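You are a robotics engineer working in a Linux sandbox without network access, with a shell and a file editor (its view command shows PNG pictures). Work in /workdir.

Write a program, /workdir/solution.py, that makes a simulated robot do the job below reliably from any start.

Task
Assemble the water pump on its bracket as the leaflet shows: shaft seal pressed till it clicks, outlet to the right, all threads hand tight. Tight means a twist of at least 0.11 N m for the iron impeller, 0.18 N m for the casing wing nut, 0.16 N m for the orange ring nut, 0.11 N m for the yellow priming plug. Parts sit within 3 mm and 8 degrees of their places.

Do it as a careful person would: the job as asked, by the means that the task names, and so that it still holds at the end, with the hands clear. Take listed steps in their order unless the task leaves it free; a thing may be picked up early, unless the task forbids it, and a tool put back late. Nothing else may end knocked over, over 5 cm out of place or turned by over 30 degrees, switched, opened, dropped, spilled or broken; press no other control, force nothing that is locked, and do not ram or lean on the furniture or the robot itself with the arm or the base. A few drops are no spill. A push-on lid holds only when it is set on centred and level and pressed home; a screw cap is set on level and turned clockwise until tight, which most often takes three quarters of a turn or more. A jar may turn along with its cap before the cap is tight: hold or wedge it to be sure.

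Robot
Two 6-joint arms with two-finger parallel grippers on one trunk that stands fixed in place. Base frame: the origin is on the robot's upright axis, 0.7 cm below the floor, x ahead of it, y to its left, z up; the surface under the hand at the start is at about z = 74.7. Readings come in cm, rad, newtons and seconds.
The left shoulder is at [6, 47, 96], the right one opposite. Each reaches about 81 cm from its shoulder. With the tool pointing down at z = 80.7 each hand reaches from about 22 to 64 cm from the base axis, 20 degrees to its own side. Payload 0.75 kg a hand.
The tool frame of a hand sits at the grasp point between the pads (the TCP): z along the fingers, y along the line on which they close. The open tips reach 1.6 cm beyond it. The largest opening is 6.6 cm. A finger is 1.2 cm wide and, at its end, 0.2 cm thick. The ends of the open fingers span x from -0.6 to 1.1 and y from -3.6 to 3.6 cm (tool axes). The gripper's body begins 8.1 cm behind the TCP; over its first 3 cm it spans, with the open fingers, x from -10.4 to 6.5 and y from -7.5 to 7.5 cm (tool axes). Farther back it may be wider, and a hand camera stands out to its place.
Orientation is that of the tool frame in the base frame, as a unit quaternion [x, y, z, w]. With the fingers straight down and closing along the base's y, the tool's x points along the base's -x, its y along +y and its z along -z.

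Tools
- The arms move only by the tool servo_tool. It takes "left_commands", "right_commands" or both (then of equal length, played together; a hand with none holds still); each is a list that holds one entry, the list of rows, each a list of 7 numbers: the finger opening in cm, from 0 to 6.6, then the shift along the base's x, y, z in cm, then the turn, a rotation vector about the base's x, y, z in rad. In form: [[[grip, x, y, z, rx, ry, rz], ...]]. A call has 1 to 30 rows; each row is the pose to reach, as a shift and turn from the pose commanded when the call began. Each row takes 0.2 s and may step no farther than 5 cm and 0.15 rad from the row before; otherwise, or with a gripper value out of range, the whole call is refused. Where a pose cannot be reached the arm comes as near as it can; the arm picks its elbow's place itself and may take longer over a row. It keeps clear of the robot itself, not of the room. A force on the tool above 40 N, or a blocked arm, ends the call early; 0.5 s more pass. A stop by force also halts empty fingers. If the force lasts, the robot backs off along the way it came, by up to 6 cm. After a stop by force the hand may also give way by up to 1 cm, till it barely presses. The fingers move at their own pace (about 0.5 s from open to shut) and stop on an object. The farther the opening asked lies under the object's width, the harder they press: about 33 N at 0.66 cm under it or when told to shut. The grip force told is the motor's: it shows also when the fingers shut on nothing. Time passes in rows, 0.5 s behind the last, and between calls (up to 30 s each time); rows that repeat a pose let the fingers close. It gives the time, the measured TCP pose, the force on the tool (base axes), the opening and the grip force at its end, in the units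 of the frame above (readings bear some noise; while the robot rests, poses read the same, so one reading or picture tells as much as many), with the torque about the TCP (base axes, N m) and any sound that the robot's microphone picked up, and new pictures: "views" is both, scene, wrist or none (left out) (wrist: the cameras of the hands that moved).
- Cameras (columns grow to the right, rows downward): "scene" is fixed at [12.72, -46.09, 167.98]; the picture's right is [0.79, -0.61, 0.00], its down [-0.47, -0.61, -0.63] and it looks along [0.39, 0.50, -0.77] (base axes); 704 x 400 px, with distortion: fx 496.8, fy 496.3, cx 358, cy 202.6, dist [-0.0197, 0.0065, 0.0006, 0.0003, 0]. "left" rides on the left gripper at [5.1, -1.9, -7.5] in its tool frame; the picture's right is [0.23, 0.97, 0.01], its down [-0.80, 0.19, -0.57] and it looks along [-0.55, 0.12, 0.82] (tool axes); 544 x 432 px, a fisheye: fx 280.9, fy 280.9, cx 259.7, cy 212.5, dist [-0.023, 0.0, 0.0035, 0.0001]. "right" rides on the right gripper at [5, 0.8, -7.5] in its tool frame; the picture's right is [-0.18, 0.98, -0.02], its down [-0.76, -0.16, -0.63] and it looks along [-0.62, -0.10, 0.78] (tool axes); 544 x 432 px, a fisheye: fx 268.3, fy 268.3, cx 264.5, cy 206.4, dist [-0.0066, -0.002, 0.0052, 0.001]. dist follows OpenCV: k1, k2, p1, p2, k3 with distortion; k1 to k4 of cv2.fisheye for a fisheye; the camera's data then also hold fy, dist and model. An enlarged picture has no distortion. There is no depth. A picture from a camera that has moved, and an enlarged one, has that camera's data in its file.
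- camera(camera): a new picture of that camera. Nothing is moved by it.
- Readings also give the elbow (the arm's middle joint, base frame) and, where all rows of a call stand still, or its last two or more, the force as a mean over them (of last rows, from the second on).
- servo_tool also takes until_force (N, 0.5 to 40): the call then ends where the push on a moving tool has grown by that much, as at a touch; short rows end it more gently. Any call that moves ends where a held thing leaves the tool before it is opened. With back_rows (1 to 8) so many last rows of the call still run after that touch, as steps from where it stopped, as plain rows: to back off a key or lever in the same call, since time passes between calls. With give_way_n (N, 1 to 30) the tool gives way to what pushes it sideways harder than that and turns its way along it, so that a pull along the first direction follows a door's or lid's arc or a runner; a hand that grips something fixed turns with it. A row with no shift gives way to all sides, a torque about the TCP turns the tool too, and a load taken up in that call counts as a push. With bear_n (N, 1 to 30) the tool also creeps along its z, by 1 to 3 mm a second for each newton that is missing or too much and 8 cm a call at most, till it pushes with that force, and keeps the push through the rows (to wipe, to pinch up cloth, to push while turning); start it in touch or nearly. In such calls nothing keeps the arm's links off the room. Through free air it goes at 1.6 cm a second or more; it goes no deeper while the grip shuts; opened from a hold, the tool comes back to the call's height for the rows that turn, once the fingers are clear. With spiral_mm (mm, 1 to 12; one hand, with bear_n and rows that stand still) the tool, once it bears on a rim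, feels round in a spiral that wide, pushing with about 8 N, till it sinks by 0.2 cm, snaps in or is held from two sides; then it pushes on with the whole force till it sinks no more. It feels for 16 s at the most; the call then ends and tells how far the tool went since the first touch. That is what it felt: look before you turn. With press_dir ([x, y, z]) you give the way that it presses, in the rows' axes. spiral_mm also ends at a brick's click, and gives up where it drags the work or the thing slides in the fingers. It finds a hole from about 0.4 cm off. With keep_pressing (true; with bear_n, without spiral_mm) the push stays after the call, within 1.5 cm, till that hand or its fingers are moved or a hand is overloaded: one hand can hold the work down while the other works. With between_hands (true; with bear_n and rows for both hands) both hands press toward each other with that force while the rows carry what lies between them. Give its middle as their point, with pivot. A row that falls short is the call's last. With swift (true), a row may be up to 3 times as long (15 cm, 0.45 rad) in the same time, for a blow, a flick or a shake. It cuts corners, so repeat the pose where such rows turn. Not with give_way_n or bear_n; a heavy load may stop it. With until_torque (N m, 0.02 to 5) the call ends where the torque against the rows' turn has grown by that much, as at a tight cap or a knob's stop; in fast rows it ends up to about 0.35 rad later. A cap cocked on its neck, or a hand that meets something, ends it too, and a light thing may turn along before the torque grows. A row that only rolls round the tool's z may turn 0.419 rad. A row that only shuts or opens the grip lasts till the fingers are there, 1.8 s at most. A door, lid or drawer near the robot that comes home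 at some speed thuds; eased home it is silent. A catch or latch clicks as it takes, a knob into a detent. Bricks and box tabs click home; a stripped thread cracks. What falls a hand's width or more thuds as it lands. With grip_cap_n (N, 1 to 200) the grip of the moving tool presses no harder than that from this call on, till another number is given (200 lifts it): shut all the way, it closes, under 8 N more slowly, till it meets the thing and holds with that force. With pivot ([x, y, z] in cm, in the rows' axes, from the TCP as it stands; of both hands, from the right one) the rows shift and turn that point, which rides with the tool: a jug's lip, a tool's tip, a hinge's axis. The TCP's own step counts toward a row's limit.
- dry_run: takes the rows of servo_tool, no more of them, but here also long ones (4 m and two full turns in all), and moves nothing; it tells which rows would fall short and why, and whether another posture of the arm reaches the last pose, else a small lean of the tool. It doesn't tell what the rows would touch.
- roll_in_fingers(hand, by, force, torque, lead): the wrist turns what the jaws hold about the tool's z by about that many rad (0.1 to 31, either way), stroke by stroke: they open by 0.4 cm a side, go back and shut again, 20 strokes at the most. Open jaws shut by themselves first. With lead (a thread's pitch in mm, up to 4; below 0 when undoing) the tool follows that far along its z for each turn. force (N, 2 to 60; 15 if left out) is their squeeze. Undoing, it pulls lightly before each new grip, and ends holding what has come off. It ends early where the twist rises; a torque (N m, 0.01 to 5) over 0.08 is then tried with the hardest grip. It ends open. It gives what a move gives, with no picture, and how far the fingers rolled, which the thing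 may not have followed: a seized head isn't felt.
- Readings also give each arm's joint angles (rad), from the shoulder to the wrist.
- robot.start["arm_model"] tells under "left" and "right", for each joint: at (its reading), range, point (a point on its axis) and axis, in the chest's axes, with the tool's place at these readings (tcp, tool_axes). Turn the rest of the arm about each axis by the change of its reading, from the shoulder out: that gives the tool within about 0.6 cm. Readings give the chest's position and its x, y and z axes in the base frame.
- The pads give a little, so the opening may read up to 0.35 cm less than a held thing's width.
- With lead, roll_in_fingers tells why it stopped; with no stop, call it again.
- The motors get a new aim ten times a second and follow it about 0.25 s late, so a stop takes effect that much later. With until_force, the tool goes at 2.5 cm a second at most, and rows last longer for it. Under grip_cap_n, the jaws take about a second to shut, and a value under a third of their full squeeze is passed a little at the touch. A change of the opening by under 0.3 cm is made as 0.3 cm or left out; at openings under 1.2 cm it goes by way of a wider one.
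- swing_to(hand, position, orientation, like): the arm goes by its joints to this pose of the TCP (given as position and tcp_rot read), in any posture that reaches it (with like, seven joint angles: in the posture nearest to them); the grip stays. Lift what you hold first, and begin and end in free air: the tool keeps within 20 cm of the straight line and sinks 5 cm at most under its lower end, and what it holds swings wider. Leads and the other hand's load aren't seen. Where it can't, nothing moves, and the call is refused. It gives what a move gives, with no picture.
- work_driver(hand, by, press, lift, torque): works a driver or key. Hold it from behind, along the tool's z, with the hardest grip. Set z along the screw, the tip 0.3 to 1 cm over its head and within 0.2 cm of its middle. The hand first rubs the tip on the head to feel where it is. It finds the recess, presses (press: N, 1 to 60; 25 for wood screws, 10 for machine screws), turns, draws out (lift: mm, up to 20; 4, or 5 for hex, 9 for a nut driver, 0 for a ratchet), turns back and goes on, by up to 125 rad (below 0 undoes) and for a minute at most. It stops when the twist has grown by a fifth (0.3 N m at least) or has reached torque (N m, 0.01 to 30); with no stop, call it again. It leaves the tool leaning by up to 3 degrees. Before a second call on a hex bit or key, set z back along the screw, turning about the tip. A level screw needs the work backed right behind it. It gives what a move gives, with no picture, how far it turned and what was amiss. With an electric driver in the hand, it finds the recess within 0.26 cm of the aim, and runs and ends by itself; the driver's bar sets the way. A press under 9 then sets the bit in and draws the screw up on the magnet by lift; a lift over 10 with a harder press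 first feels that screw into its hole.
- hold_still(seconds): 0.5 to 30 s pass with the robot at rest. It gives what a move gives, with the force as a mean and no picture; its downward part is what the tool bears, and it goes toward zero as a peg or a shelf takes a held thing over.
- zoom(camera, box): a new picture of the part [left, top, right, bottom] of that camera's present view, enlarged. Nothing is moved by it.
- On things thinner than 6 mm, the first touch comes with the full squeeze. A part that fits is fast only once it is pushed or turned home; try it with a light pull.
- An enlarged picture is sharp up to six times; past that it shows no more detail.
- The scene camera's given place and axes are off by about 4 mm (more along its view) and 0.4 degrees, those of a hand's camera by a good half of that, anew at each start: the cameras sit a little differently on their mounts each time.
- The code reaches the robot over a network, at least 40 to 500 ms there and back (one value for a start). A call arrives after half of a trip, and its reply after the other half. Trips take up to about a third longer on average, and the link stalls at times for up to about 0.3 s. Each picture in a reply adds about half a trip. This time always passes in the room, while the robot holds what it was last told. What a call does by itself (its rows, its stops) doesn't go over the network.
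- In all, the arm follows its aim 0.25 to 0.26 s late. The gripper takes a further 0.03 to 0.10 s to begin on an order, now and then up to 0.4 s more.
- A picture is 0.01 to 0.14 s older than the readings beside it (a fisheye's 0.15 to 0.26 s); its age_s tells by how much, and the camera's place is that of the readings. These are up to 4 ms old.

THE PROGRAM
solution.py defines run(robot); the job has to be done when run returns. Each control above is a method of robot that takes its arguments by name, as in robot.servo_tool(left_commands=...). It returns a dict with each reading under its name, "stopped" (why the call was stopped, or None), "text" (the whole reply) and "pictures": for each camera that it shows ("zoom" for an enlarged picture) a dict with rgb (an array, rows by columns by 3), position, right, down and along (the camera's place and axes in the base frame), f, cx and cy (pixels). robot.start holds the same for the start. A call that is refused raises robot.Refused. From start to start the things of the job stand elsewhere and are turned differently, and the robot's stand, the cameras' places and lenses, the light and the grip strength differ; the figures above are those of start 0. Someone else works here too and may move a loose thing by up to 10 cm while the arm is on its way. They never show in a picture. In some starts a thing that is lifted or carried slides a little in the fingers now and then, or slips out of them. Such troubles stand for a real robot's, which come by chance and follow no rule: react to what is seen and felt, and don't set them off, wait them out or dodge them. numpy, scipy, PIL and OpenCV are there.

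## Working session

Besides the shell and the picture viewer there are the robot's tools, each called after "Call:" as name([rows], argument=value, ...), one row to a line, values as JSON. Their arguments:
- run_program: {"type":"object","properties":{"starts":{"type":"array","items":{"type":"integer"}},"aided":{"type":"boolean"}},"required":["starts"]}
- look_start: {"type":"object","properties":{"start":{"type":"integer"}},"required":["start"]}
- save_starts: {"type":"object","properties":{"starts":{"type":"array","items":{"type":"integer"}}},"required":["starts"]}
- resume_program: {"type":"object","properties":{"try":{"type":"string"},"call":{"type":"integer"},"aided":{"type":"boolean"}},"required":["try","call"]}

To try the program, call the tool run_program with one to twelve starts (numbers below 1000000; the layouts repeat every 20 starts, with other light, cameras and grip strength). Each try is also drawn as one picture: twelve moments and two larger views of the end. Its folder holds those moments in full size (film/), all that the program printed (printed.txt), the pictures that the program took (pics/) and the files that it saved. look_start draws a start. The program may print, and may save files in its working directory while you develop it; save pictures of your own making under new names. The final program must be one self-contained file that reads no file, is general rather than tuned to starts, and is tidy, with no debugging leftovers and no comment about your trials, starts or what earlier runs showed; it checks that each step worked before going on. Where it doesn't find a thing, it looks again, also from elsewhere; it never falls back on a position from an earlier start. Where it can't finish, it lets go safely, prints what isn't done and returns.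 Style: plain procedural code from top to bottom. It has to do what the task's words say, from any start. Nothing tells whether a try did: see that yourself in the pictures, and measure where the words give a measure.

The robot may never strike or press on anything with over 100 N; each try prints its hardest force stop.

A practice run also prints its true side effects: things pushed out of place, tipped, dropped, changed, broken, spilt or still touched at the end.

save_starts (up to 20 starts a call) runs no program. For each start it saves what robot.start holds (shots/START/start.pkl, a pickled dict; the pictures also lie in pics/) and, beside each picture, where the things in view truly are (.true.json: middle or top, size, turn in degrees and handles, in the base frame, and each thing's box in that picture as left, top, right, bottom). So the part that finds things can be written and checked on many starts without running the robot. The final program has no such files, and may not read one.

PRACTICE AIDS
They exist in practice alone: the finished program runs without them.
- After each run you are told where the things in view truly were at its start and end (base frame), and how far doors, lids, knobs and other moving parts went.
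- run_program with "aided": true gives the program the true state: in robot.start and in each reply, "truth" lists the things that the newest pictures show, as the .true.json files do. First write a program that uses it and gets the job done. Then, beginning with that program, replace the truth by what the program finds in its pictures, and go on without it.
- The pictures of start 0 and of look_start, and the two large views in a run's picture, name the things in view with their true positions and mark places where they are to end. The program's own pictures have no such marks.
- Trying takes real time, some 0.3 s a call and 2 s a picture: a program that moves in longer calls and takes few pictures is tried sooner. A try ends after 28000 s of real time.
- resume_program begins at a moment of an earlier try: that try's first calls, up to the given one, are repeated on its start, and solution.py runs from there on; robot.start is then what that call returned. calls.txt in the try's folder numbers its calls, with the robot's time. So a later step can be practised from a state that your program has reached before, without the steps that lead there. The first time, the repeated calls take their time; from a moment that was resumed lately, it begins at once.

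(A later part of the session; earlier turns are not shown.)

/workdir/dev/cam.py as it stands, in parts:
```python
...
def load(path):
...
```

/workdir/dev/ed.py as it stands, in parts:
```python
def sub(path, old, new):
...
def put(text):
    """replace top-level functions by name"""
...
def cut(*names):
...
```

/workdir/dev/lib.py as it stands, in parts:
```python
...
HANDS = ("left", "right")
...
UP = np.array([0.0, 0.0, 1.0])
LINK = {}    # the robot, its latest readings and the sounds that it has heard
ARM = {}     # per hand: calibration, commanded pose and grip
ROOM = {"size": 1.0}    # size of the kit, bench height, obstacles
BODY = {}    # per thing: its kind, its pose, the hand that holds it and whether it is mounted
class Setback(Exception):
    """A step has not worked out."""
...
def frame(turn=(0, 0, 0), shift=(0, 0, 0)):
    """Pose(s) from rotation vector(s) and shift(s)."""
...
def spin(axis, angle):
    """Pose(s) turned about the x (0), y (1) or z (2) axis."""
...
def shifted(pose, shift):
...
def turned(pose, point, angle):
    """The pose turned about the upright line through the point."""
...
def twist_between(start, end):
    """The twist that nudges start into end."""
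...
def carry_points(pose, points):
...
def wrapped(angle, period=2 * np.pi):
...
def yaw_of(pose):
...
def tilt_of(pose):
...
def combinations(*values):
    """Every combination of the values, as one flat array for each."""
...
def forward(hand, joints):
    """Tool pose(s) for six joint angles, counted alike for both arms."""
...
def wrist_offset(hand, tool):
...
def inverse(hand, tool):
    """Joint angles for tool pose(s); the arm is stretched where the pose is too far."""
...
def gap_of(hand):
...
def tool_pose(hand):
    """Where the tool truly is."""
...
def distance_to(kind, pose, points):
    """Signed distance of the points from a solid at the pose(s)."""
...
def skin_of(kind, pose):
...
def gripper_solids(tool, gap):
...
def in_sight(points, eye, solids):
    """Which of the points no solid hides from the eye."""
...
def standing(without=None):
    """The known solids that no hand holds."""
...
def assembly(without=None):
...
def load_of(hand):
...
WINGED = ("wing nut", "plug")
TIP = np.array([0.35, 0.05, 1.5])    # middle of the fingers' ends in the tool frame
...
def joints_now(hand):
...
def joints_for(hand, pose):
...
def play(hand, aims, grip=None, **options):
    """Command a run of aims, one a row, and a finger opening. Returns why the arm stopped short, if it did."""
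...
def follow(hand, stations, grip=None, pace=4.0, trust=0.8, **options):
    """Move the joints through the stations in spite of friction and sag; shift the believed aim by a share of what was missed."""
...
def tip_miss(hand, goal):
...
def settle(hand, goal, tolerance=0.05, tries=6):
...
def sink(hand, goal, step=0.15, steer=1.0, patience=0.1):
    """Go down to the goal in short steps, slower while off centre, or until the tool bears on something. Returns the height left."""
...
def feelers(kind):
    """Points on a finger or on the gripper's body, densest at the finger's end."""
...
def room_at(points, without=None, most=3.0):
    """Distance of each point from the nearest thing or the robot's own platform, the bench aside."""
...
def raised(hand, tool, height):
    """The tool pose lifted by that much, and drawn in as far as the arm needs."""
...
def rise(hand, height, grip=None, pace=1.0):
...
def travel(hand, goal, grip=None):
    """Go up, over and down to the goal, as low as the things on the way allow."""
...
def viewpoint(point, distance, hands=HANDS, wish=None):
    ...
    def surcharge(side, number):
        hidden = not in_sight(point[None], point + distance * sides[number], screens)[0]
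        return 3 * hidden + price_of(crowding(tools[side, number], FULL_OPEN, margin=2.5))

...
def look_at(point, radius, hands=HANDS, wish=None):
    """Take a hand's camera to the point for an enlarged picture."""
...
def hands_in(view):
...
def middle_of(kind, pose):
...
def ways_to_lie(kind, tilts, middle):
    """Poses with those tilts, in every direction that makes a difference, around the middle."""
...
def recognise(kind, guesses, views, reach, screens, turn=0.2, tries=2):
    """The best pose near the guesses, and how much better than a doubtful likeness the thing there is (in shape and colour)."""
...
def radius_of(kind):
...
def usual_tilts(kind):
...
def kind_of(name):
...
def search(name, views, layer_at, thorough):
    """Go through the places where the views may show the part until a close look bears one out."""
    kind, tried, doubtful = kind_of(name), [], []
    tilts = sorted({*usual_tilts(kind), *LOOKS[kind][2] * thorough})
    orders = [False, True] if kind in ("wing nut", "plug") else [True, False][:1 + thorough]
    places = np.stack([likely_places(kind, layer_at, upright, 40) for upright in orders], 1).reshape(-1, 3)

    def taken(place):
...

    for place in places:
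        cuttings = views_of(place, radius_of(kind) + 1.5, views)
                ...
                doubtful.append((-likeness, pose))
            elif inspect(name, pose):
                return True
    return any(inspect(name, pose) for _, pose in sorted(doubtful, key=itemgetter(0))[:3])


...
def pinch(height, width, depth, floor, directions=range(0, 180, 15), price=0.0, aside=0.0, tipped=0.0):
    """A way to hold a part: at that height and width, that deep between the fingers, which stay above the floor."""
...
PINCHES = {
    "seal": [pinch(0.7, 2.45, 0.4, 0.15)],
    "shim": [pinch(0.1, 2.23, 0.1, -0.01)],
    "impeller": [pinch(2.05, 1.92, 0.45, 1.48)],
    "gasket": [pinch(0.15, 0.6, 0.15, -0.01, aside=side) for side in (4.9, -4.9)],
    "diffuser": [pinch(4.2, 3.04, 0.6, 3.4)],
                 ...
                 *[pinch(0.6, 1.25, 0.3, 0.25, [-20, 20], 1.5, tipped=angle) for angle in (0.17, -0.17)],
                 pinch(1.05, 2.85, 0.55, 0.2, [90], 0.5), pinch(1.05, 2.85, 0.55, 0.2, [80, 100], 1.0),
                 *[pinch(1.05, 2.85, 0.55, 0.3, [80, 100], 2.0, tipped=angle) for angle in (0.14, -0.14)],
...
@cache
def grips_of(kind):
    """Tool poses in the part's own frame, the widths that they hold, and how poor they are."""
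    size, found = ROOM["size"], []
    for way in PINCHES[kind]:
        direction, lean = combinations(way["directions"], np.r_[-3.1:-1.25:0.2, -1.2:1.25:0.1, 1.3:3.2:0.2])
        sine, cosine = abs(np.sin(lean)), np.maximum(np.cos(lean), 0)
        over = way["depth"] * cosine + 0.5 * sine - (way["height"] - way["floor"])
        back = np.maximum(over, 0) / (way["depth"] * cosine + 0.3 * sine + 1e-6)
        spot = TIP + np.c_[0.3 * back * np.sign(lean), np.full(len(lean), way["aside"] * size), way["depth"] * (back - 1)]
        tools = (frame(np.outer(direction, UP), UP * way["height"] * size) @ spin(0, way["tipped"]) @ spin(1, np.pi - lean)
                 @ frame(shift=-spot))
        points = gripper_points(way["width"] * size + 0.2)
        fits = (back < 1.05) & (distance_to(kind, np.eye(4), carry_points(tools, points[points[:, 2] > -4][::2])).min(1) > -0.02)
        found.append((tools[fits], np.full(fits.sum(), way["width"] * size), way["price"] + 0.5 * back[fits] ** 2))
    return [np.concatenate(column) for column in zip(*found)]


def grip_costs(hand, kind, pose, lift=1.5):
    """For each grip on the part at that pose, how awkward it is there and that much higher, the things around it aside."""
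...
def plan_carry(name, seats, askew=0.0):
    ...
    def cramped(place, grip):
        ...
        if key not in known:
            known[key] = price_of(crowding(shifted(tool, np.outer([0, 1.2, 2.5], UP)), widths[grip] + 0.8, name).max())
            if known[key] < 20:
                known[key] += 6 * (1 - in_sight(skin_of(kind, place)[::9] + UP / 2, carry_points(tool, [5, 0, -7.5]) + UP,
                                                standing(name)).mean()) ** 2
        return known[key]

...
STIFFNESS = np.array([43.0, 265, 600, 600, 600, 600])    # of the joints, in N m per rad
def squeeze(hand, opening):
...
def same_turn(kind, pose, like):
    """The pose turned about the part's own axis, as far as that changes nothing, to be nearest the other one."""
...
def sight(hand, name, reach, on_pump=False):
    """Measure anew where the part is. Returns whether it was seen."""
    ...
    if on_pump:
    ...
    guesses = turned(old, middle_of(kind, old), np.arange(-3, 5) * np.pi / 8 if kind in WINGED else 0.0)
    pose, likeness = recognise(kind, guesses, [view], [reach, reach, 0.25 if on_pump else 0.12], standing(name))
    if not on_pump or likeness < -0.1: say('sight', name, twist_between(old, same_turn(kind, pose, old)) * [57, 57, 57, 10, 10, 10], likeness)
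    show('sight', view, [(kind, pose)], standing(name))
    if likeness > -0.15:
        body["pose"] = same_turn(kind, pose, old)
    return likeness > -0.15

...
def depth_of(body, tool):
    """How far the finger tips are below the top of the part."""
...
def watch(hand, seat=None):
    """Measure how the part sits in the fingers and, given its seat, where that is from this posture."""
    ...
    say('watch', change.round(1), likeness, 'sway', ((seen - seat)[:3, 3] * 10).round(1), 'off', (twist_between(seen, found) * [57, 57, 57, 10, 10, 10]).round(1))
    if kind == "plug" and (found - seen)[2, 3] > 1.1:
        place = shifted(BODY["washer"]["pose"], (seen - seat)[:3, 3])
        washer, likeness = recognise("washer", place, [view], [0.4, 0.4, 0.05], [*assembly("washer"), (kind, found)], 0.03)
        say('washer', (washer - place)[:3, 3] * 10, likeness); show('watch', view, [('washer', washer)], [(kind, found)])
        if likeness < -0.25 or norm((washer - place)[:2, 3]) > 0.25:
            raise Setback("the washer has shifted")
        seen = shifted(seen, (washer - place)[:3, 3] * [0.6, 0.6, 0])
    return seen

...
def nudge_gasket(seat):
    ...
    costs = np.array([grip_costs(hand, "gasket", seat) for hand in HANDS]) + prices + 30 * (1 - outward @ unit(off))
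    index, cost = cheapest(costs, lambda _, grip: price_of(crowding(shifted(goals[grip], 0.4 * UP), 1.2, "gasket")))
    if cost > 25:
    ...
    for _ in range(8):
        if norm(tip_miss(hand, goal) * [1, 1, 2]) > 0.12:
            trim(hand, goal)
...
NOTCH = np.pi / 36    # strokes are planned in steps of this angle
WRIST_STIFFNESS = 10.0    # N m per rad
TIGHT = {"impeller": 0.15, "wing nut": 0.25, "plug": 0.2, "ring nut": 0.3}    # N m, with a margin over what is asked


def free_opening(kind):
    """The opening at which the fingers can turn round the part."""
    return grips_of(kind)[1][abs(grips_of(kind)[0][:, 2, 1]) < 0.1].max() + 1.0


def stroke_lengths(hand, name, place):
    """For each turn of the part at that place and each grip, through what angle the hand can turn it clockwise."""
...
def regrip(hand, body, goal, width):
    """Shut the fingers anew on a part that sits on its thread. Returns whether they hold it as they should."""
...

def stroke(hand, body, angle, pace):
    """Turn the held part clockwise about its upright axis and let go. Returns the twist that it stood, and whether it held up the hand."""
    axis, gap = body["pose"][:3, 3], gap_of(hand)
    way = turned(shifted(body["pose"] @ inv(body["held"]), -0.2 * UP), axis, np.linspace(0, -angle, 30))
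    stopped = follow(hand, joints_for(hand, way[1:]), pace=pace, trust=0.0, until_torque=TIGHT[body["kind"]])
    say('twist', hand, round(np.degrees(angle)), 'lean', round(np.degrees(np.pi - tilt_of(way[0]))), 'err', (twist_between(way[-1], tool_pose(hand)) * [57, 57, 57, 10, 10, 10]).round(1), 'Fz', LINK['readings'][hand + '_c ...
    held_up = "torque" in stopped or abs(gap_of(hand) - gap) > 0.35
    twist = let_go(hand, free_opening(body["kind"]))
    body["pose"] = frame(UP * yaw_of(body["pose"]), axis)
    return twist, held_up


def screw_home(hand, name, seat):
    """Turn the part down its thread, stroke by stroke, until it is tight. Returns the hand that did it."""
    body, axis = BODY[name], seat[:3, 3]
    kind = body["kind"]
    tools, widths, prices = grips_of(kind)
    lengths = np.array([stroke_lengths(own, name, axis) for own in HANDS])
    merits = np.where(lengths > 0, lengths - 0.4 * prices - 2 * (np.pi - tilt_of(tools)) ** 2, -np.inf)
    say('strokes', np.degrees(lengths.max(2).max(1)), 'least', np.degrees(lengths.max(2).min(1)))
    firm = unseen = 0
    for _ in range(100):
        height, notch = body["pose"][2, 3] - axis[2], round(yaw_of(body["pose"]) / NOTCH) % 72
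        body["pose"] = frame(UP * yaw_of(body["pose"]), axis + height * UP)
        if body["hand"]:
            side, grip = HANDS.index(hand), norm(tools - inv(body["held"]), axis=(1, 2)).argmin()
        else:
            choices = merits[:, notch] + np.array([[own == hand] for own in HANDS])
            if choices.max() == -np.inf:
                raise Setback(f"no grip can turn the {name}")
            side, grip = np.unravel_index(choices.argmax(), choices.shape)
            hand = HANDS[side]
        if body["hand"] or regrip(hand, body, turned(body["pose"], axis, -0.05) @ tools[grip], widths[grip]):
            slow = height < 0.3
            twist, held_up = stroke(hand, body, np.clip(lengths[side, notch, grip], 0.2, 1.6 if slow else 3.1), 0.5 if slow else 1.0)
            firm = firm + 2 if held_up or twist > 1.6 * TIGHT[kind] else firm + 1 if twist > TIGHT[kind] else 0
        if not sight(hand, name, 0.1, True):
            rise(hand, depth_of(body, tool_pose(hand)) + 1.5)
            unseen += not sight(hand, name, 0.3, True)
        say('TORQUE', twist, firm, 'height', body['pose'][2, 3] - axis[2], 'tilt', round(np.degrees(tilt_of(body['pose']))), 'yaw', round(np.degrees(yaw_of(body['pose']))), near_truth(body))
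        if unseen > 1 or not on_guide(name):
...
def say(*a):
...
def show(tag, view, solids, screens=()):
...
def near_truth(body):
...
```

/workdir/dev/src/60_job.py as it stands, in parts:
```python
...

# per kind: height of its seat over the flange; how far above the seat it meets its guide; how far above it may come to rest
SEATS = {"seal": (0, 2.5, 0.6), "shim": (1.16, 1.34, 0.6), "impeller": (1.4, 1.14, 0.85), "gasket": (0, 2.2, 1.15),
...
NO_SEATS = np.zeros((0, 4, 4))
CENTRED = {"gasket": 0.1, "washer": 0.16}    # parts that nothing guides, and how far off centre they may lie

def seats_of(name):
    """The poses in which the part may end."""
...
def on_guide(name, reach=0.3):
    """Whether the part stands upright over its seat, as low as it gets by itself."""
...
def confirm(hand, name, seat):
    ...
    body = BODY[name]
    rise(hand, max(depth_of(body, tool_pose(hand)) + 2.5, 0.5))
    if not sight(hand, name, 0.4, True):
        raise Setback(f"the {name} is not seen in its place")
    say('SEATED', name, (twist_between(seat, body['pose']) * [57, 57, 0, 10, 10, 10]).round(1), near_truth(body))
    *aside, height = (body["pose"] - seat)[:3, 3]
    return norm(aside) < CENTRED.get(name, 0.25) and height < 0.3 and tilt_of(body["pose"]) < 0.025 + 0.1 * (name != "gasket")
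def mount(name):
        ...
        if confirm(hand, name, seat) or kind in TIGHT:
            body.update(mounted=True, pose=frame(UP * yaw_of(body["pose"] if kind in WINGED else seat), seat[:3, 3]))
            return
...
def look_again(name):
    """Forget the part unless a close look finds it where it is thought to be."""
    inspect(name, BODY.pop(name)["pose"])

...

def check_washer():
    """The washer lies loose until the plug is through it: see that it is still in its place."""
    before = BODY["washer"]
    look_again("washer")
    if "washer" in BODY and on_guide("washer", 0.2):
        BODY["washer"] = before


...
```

```bash
cd /workdir/dev && cat ed.py; cat > p1.py <<'E'
from ed import *
# --- clearance: several gaps, chunks, obstacles in the line of sight
put('''
def gripper_points(gaps):
    fingers = [finger for gap in np.ravel(gaps) for finger in gripper_solids(np.eye(4), gap)[:2]]
    return np.vstack([*(carry_points(pose, feelers(kind)) for kind, pose in fingers), feelers("gripper")])


def crowding(tools, gaps, without=None, margin=0.3, load=None):
    """For each tool pose, 0 where the gripper has all the room it wants at the opening(s) and 1 where it touches something."""
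    if len(tools) > 200:
        return np.concatenate([crowding(some, gaps, without, margin, load) for some in np.array_split(tools, 8)])
    own = gripper_points(gaps)
    if load:
        own = np.vstack([own, skin_of(load["kind"], load["held"])[::3]])
    points = carry_points(tools, own)
    room = np.minimum(room_at(points, without), points[..., 2] - ROOM["bench"] + 0.3)
    return np.max(1 - room / np.minimum(margin + 0.12 * norm(own - TIP, axis=1), 2.5), axis=-1, initial=0.0)
''')
sub('20','''        hidden = not in_sight(point[None], point + distance * sides[number], screens)[0]
        return 3 * hidden + price_of''','''        line = point + np.outer(np.arange(2, distance, 0.7), sides[number])
        hidden = np.sum(ROOM["obstacles"].query(line)[0] < 1.2) + 4 * (not in_sight(point[None], line[-1], screens)[0])
        return min(hidden, 4) + price_of''')
put('''
def inspect(name, pose, looks=1):
    """Look closely, from up to that many sides, at what may be the part; if it is, note its pose."""
    kind, wish = kind_of(name), None
    middle = middle_of(kind, pose)
    guesses = np.concatenate([[pose], ways_to_lie(kind, usual_tilts(kind), middle)[:30 * (kind != "casing")]])
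    for _ in range(looks):
        view = look_at(middle, radius_of(kind) + 1.2, wish=wish)
        pose, likeness = recognise(kind, guesses, [view], [0.7, 0.7, 0.25], standing(name))
        say('inspect', name, pose[:3, 3] - UP * ROOM['bench'], 'tilt', np.degrees(tilt_of(pose)), likeness); show('inspect', view, [(kind, pose)], standing(name))
        if likeness > -0.06:
            BODY[name] = dict(kind=kind, pose=pose, hand=None, mounted=False)
            return True
        wish = carry_points(spin(2, 2.1), view["pose"][:3, 3] - middle)
    return False
''')
sub('38','elif inspect(name, pose):','elif inspect(name, pose, 3):')
sub('38','any(inspect(name, pose) for','any(inspect(name, pose, 1 + thorough) for')
# --- grips
put('''
@cache
def grips_of(kind):
    """Tool poses in the part's own frame, the widths that they hold, and how poor they are."""
    size, found = ROOM["size"], []
    for way in PINCHES[kind]:
        direction, lean = combinations(way["directions"], np.r_[-3.1:-1.25:0.2, -1.2:1.25:0.1, 1.3:3.2:0.2])
        sine = abs(np.sin(lean))
        too_low = np.maximum(way["depth"] * np.maximum(np.cos(lean), 0) + 0.5 * sine - way["height"] + way["floor"], 0)
        to_corner = np.minimum(too_low / (sine + 1e-6), 1.3 * sine)
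        spot = TIP + np.c_[to_corner * np.sign(lean), np.full(len(lean), way["aside"] * size), too_low - to_corner * sine - way["depth"]]
        tools = (frame(np.outer(direction, UP), UP * way["height"] * size) @ spin(0, way["tipped"]) @ spin(1, np.pi - lean)
                 @ frame(shift=-spot))
        points = gripper_points(way["width"] * size + 0.2)
        fits = distance_to(kind, np.eye(4), carry_points(tools, points[points[:, 2] > -4][::2])).min(1) > -0.02
        found.append((tools[fits], np.full(fits.sum(), way["width"] * size), way["price"] + 6 * (to_corner * sine)[fits]))
    return [np.concatenate(column) for column in zip(*found)]
''')
sub('40','''widths[grip] + 0.8, name).max())
            if known[key] < 20:
                known[key] += 6 * (1 - in_sight(skin_of(kind, place)[::9] + UP / 2, carry_points(tool, [5, 0, -7.5]) + UP,
                                                standing(name)).mean()) ** 2''','''widths[grip] + [0, 0.8], name).max())
            if known[key] < 20:
                screens = standing(name) + gripper_solids(shifted(tool, UP / 2), widths[grip])[:2]
                seen = in_sight(skin_of(kind, place)[::9] + UP / 2, carry_points(tool, [5, 0, -7.5]) + UP / 2, screens)
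                known[key] += 6 * (1 - seen.mean()) ** 2''')
E
python3 p1.py && ./b e10 && cat t_plan.py && grep -n "def fake_layout" -A25 offline.py
```

```text
def sub(path, old, new):
    import glob
    path = glob.glob(f'/workdir/dev/src/{path}*')[0] if path[0].isdigit() else '/workdir/dev/' + path
    s=open(path).read(); assert s.count(old)==1, (path, old, s.count(old)); open(path,'w').write(s.replace(old,new))
def put(text):
    """replace top-level functions by name"""
    import glob, re
    for block in re.split(r'\n\n\n(?=def |@)', text.strip()):
        name = re.search(r'def (\w+)', block).group(1)
        for path in sorted(glob.glob('/workdir/dev/src/*.py')):
            s = open(path).read()
            m = re.search(r'^(@cache\n)?def ' + name + r'\(.*?(?=\n\n\n|\n*\Z)', s, re.S | re.M)
            if m: open(path, 'w').write(s[:m.start()] + block + s[m.end():]); last = path, block; break
        else:
            s = open(last[0]).read(); open(last[0], 'w').write(s.replace(last[1], last[1] + '\n\n\n' + block)); last = last[0], block
def cut(*names):
    import glob, re
    for name in names:
        for path in sorted(glob.glob('/workdir/dev/src/*.py')):
            s = open(path).read(); open(path, 'w').write(re.sub(r'\n\n\n(@cache\n)?def ' + name + r'\(.*?(?=\n\n\n|\n*\Z)', '', s, flags=re.S))
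from lib import *
import lib
lib.say=lambda *a:None
for k in map(int,sys.argv[1:]):
    fake_layout(k,k*1.0)
    if 'bracket' not in BODY: print(k,'no gasket'); continue
    out=[]; t0=time.time(); ov=[]
    for name in ORDER:
        kind=kind_of(name); seat=seats_of(name)[0]
        if name not in BODY: BODY[name]=dict(kind=kind,pose=frame(shift=free_spot(name)),hand=None,mounted=False)
        s=name[:4]+name[-1]*(kind!=name)+':'
        for o in hindrances(name):
            m=choose_move(o,NO_SEATS); BODY[o]['pose']=m[4]; ov.append(f'{name[:4]}>{o}:{m[0]:.0f}')
        for hop in range(3):
            c,hand,grip,w,goal=choose_move(name,seats_of(name)); s+=f'{hand[0]}{c:.0f}'
            if c>55 or norm((goal-seat)[:3,3])<1: break
            BODY[name]['pose']=goal
        if kind in TIGHT:
            L=np.array([stroke_lengths(h,name,seat[:3,3]) for h in HANDS]); m=np.degrees(L.max(2))
            s+=f'({m.max(0).min():.0f}-{m.max():.0f})'*bool(m.max(0).min()<60)
        if c>6 or hop>1 or '(' in s or kind=='plug' or len(s)>9+(kind!=name): out.append(s)
        BODY[name].update(mounted=True,pose=seat)
    print(k,BODY['bracket']['pose'][:2,3].round(),*out,ov,f'{time.time()-t0:.0f}s',flush=True)
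63:def fake_layout(k, plug_dir=0.0):
64-    begin(Fake(pickle.load(open(f'/workdir/shots/{k}/start.pkl', 'rb')))); BODY.clear(); T = truth_of(k); n = 0
65-    ROOM.update(size=1.0, bench=np.median([t['foot_top_z'][0] for t in T if 'foot_top_z' in t]), obstacles=KDTree(np.zeros((1, 3))))
66-    for t in T:
67-        kind = KINDS.get(t['name']); yaw = np.radians(t.get('yaw', 0) + 90)
68-        if 'spanner' in t['name']: ROOM['obstacles'] = KDTree(np.array(t['centre']) + np.column_stack(combinations([-1.5, 0, 1.5], [-1.5, 0, 1.5], np.arange(-4, 4.6))))
69-        if not kind: continue
70-        R = spin(2, plug_dir) @ spin(1, QUARTER) if kind == 'plug' else spin(2, yaw)
71-        pose = frame(shift=t['centre']) @ R @ frame(shift=-(solid(kind)['low'] + solid(kind)['high']) / 2)
72-        n += kind == 'wing nut'
73-        BODY[kind + f' {n}' * (kind == 'wing nut')] = dict(kind=kind, pose=pose, hand=None, mounted=False)
74-        if kind == 'gasket':
75-            BODY['bracket'] = dict(kind='bracket', hand=None, mounted=True, pose=frame(UP * yaw, [*t['centre'][:2], ROOM['bench'] + 3.25]) @ frame(shift=[-9.2, 19.6, 0]))
```

```bash
cd /workdir/dev && cat > p2.py <<'E'
from ed import *
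sub('50','''WRIST_STIFFNESS = 10.0    # N m per rad
TIGHT = {"impeller": 0.15, "wing nut": 0.25, "plug": 0.2, "ring nut": 0.3}    # N m, with a margin over what is asked''',
'''TIGHT = {"impeller": 0.11, "wing nut": 0.18, "plug": 0.11, "ring nut": 0.16}    # N m
MARGIN = 0.13    # by how much a single reading of the twist has to be higher''')
put('''
def idle_turns(kind):
    """For each grip, through what angle it may slip before it drives the part by its wings."""
    tools, widths, _ = grips_of(kind)
    ahead = tools[:, 0, 1] * tools[:, 1, 1]
    return np.maximum(0.9 - ahead * np.where(widths > 2, 6, 1), 0) * (widths > 1) * (kind in WINGED)
'''.replace('def idle_turns','''def free_opening(kind):
    """The opening at which the fingers can turn round the part."""
    return grips_of(kind)[1][abs(grips_of(kind)[0][:, 2, 1]) < 0.1].max() + 1.0


def idle_turns'''))
put('''
def stroke(hand, body, angle, pace):
    """Turn the held part clockwise about its upright axis and let go under load. Returns the twist that it stood."""
    axis, gap = body["pose"][:3, 3], gap_of(hand)
    way = turned(shifted(body["pose"] @ inv(body["held"]), -0.15 * UP), axis, np.linspace(0, -angle, 30))
    held_up = "torque" in follow(hand, joints_for(hand, way[1:]), pace=pace, trust=0.0, until_torque=TIGHT[body["kind"]] + MARGIN)
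    if held_up:
        follow(hand, joints_for(hand, turned(tool_pose(hand), axis, -0.08)), trust=0.0)
    say('twist', hand, round(np.degrees(angle)), 'lean', round(np.degrees(np.pi - tilt_of(way[0]))), 'err', (twist_between(way[-1], tool_pose(hand)) * [57, 57, 57, 10, 10, 10]).round(1), 'Fz', LINK['readings'][hand + '_contact_force'][2], 'Mz', LINK['readings'][hand + '_moment'][2], 'gap', gap, gap_of(hand))
    twist = (LINK["readings"][hand + "_moment"][2] + MARGIN * held_up) * (gap_of(hand) > gap - 0.35)
    let_go(hand, free_opening(body["kind"]))
    body["pose"] = frame(UP * yaw_of(body["pose"]), axis)
    return twist


def screw_home(hand, name, seat):
    """Turn the part down its thread, stroke by stroke, until it is tight. Returns the hand that did it."""
    body, axis = BODY[name], seat[:3, 3]
    kind = body["kind"]
    tools, widths, prices = grips_of(kind)
    lengths = np.array([stroke_lengths(own, name, axis) for own in HANDS])
    gains = 2 * np.sqrt(np.clip(lengths - idle_turns(kind), 0, 1.6)) + 0.3 * lengths
    merits = np.where(lengths > 0, gains - 0.4 * prices - 1.5 * (np.pi - tilt_of(tools)) ** 2, -np.inf)
    say('strokes', np.degrees(lengths.max(2).max(1)), 'least', np.degrees((lengths - idle_turns(kind)).max(2).min(1)))
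    twists, firm, unseen = [0.1], 0, 0
    for _ in range(90):
        height, notch = body["pose"][2, 3] - axis[2], round(yaw_of(body["pose"]) / NOTCH) % 72
        body["pose"] = frame(UP * yaw_of(body["pose"]), axis + height * UP)
        if body["hand"]:
            side, grip = HANDS.index(hand), norm(tools - inv(body["held"]), axis=(1, 2)).argmin()
        else:
            choices = merits[:, notch] + 0.7 * np.array([[own == hand] for own in HANDS])
            if choices.max() == -np.inf:
                raise Setback(f"no grip can turn the {name}")
            side, grip = np.unravel_index(choices.argmax(), choices.shape)
            hand = HANDS[side]
        firm_before, firm = firm, 0
        if body["hand"] or regrip(hand, body, turned(body["pose"], axis, -0.03) @ tools[grip], widths[grip]):
            slow = height < 0.25
            twists.append(stroke(hand, body, np.clip(lengths[side, notch, grip], 0.2, 1.8 if slow else 3.1), 0.5 if slow else 1.0))
            spare = twists[-1] - np.median(twists[:12]) - TIGHT[kind]
            firm = (firm_before + 1 + 2 * spare / MARGIN) * (spare > 0)
        if not sight(hand, name, 0.1, True):
            rise(hand, depth_of(body, tool_pose(hand)) + 1.5)
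            unseen += not sight(hand, name, 0.3, True)
        say('TORQUE', twists[-1] - np.median(twists[:12]), firm, 'height', body['pose'][2, 3] - axis[2], 'tilt', round(np.degrees(tilt_of(body['pose']))), 'yaw', round(np.degrees(yaw_of(body['pose']))), near_truth(body))
        if unseen > 1 or not on_guide(name):
            raise Setback(f"the {name} is not on its thread")
        if firm >= 3 and body["pose"][2, 3] - axis[2] < min(0.15 + 0.02 * firm, 0.35):
            return hand
        if abs(wrapped(yaw_of(body["pose"]) - notch * NOTCH)) < 0.1:
            merits[side, notch, norm(tools - tools[grip], axis=(1, 2)) < 0.6] -= 0.3
    raise Setback(f"the {name} does not get tight")


def let_go(hand, opening=None):
    """Open the fingers, by default just as far as the held part needs."""
    body = load_of(hand)
    if body:
        body.update(hand=None, pose=tool_pose(hand) @ body["held"])
    squeeze(hand, opening or gap_of(hand) + {"neck ring": 2.4, "gasket": 0.5}.get(body and body["kind"], 1.0))


def insert(hand, name, seat):
    """Lower the held part over its guide until it is down and centred."""
    body = BODY[name]
    _, height, enough, lowest = np.multiply(SEATS[body["kind"]], ROOM["size"])

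    def tool_for(above):
        lead = (BODY["washer"]["pose"] - seat)[:3, 3] * [1, 1, 0] if name == "plug" and above > 0.8 else 0
        tool = shifted(seen, above * UP + lead) @ inv(body["held"])
        if tool[2, 2] > -0.25 or norm(wrist_offset(hand, tool)) > 60 or crowding(shifted(tool, UP), gap_of(hand), name) > 1.2:
            raise Setback(f"the {name} has turned in the fingers")
        return tool

    seen = seat
    travel(hand, raised(hand, tool_for(0), height + 1.5))
    seen = watch(hand, seat)
    for count in range(14):
        follow(hand, joints_for(hand, tool_for(height + 0.8)), pace=1.0)
        sink(hand, tool_for(height + 0.35), 0.3)
        seen = shifted(watch(hand, seat), spin(2, 2.4 * count)[:3, 0] * 0.015 * max(count - 3, 0) * (height > enough))
        settle(hand, tool_for(height + 0.2), 0.05, 8)
        say('aligned', (tip_miss(hand, tool_for(height)) * 10).round(1))
        for above, step, steer in ((height - 0.15, 0.15, 0.7), (height - 0.45, 0.15, 0.7), (lowest, 0.3, 0.4)):
            if sink(hand, tool_for(max(above, lowest)), step, steer) > 0.2 or above <= lowest:
                break
        say('down', (tip_miss(hand, tool_for(0)) * 10).round(1), LINK['readings'][hand + '_contact_force'])
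        seen = watch(hand, seat)
        *aside, height = (body["pose"] - seen)[:3, 3]
        if height < enough and (name not in CENTRED or norm(aside) < CENTRED[name] * (0.6 + 0.05 * count)):
            return
    raise Setback(f"the {name} does not go on")


def press_home(hand):
    """Bear down on the held part, each time harder or a little to another side, until it is heard to snap in."""
    aim, joints, tip = ARM[hand]["aim"], joints_now(hand), frame(shift=TIP)
    levers = twist_between(forward(hand, joints) @ tip, forward(hand, joints + 1e-4 * np.eye(6)) @ tip)[:, 3:] / 1e-2
    for count, force in enumerate((20, 20, 23, 23, 26, 26, 29, 32)):
        push = spin(2, joints[0] + 2.4 * (count - 1))[:3, :3] @ [-5 * (count > 0), 0, -force]
        shares = np.interp(np.arange(28), [0, 15, 19, 26], [0, 1, 1, 0])
        if play(hand, forward(hand, inverse(hand, aim) + np.outer(shares, levers @ push / STIFFNESS))):
            play(hand, aim)
        say('press', force, LINK['heard'], LINK['readings'][hand + '_position'], LINK['readings'][hand + '_contact_force'])
        if LINK["heard"].endswith(("snap", "click")):
            return
        rise(hand, 0.5)
        play(hand, aim)
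    raise Setback("the seal has not clicked")
''')
cut('snapped')
sub('45','''    if kind == "plug" and (found - seen)[2, 3] > 1.1:
        place = shifted(BODY["washer"]["pose"], (seen - seat)[:3, 3])
        washer, likeness = recognise("washer", place, [view], [0.4, 0.4, 0.05], [*assembly("washer"), (kind, found)], 0.03)
        say('washer', (washer - place)[:3, 3] * 10, likeness); show('watch', view, [('washer', washer)], [(kind, found)])
        if likeness < -0.25 or norm((washer - place)[:2, 3]) > 0.25:
            raise Setback("the washer has shifted")
        seen = shifted(seen, (washer - place)[:3, 3] * [0.6, 0.6, 0])
''','''    if kind == "plug" and in_sight(skin_of("washer", BODY["washer"]["pose"]), view["pose"][:3, 3],
                                   [(kind, found), *hands_in(view)]).mean() > 0.5:
        if not (sight(hand, "washer", 0.4, True) and on_guide("washer", 0.45)):
            raise Setback("the washer has shifted")
        say('washer', (BODY["washer"]["pose"] - seats_of('washer')[0])[:3, 3] * 10)
''')
sub('45','''    pose, likeness = recognise(kind, guesses, [view], [reach, reach, 0.25 if on_pump else 0.12], standing(name))''',
'''    others = [(other["kind"], other["pose"]) for other in BODY.values() if other is not body]
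    pose, likeness = recognise(kind, guesses, [view], [reach, reach, 0.25 if on_pump else 0.12], others)''')
sub('45','''    if likeness > -0.15:
        body["pose"] = same_turn(kind, pose, old)
    return likeness > -0.15''','''    seen = likeness > (-0.22 if on_pump else -0.15)
    if seen:
        body["pose"] = same_turn(kind, pose, old)
    return seen''')
sub('45','''crowding(shifted(goals[grip], 0.4 * UP), 1.2, "gasket")))''','''
        crowding(shifted(goals[grip], np.outer([0.4, 2, 4], UP)), [0, 1.2], "gasket").max()))''')
sub('45','''        if norm(tip_miss(hand, goal) * [1, 1, 2]) > 0.12:''','''        if 0.12 < norm(tip_miss(hand, goal) * [1, 1, 2]) < 1:''')
sub('60',open('src/60_job.py').read().split('# per kind')[1].split('NO_SEATS')[0],''', in heights: its seat over the flange; and over that seat, where it meets its guide, the highest at which it is down,
# and how far it is lowered
SEATS = {"seal": (0, 2.5, 0.6, 0.25), "shim": (1.16, 1.34, 0.6, 0), "impeller": (1.4, 1.14, 0.85, 0), "gasket": (0, 2.2, 1.2, 0.9),
         "diffuser": (0, 2.8, 0.2, -0.2), "neck ring": (3.2, 1.77, 0.5, 0), "casing": (0.3, 5.7, 0.3, -0.2),
         "wing nut": (4.6, 1.4, 1.15, 0), "washer": (4.63, 0.1, 0.3, 0), "plug": (3.72, 1.13, 0.65, 0),
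         "valve": (6.31, 0.72, 0.3, -0.2), "hose tail": (7.33, 1.25, 0.3, -0.2), "ring nut": (5.96, 4.03, 0.85, 0)}
''')
sub('60','CENTRED = {"gasket": 0.1, "washer": 0.16}','CENTRED = {"gasket": 0.13, "washer": 0.28}')
sub('60','''    rise(hand, max(depth_of(body, tool_pose(hand)) + 2.5, 0.5))
''','''    rise(hand, max(depth_of(body, tool_pose(hand)) + 2.5, 0.5))
    if name == "gasket":
        squeeze(hand, 3)
        body["pose"] = seat
''')
sub('60','''            body.update(mounted=True, pose=frame(UP * yaw_of(body["pose"] if kind in WINGED else seat), seat[:3, 3]))''',
'''            place = body["pose"] if kind == "washer" else seat
            body.update(mounted=True, pose=frame(UP * yaw_of(body["pose"] if kind in WINGED else seat), place[:3, 3]))''')
put('''
def check_washer():
    """The washer lies loose until the plug is through it: see that it is still in its place."""
    look_again("washer")
    if "washer" in BODY:
        BODY["washer"]["mounted"] = on_guide("washer", 0.38)
''')
sub('60','''    inspect(name, BODY.pop(name)["pose"])''','''    inspect(name, BODY.pop(name)["pose"], 2)''')
sub('40','''pinch(1.05, 2.85, 0.55, 0.2, [80, 100], 1.0),''','''pinch(1.05, 2.8, 0.55, 0.2, [80, 100, 110], 1.0),''')
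sub('t_plan.py',"m=np.degrees(L.max(2))","m=np.degrees(np.where(L>0,L-idle_turns(kind),-1.7).max(2))")
sub('t_plan.py',"min()<60)","min()<30)")
E
python3 p2.py && ./b e10 && (python3 t_plan.py 0 1 2 3 4 5 6 7 8 9 > o0 2>&1 & python3 t_plan.py 10 11 12 13 14 15 16 17 18 19 > o1 2>&1; wait; cat o0 o1)
```

```text
0 [49.  2.] plug:r17l5 [] 33s
1 [49.  8.] wing2:l2(20-105) plug:r5 ['casi>wing nut 2:3'] 36s
2 [52. -8.] impe:l7 plug:r12r7 [] 39s
3 [ 53. -18.] plug:r8 [] 38s
4 [49. -6.] plug:r12 [] 40s
5 [49. -8.] plug:r7 [] 35s
6 [51. -7.] plug:r4 ['casi>wing nut 2:1'] 34s
7 [48. -0.] wing2:r2(25-125) plug:l10 ['casi>plug:6'] 35s
8 [53.  0.] wing1:r15l2(11-130) wing2:r3(-29-80) plug:l7 [] 29s
9 [51. -4.] wing2:r1(16-130) plug:r4 [] 38s
10 [52. -5.] wing2:r2(6-125) plug:l7r5 ['casi>plug:3'] 33s
11 [47.  8.] neck:l32 plug:l12l8r8 [] 53s
12 [49. -1.] seal:r7 wing2:r2(15-110) plug:l10r5 [] 33s
13 [ 53. -10.] casi:l11 plug:r8r7 [] 30s
14 [52. -7.] impe:l6 plug:r10r7 ['casi>wing nut 1:8'] 30s
15 [56.  5.] gask:r6 wing1:l1(21-135) wing2:l7(-59-50) plug:r5 [] 19s
16 [ 51. -11.] impe:l10 wing1:r10 plug:r6 [] 38s
17 [52. -3.] wing1:r7(20-120) wing2:r3(-14-110) plug:r63 [] 29s
18 [51. -8.] neck:r11 plug:r8 [] 34s
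19 [ 47. -11.] wing3:r42 plug:r7r6 ['casi>wing nut 1:0'] 95s
```

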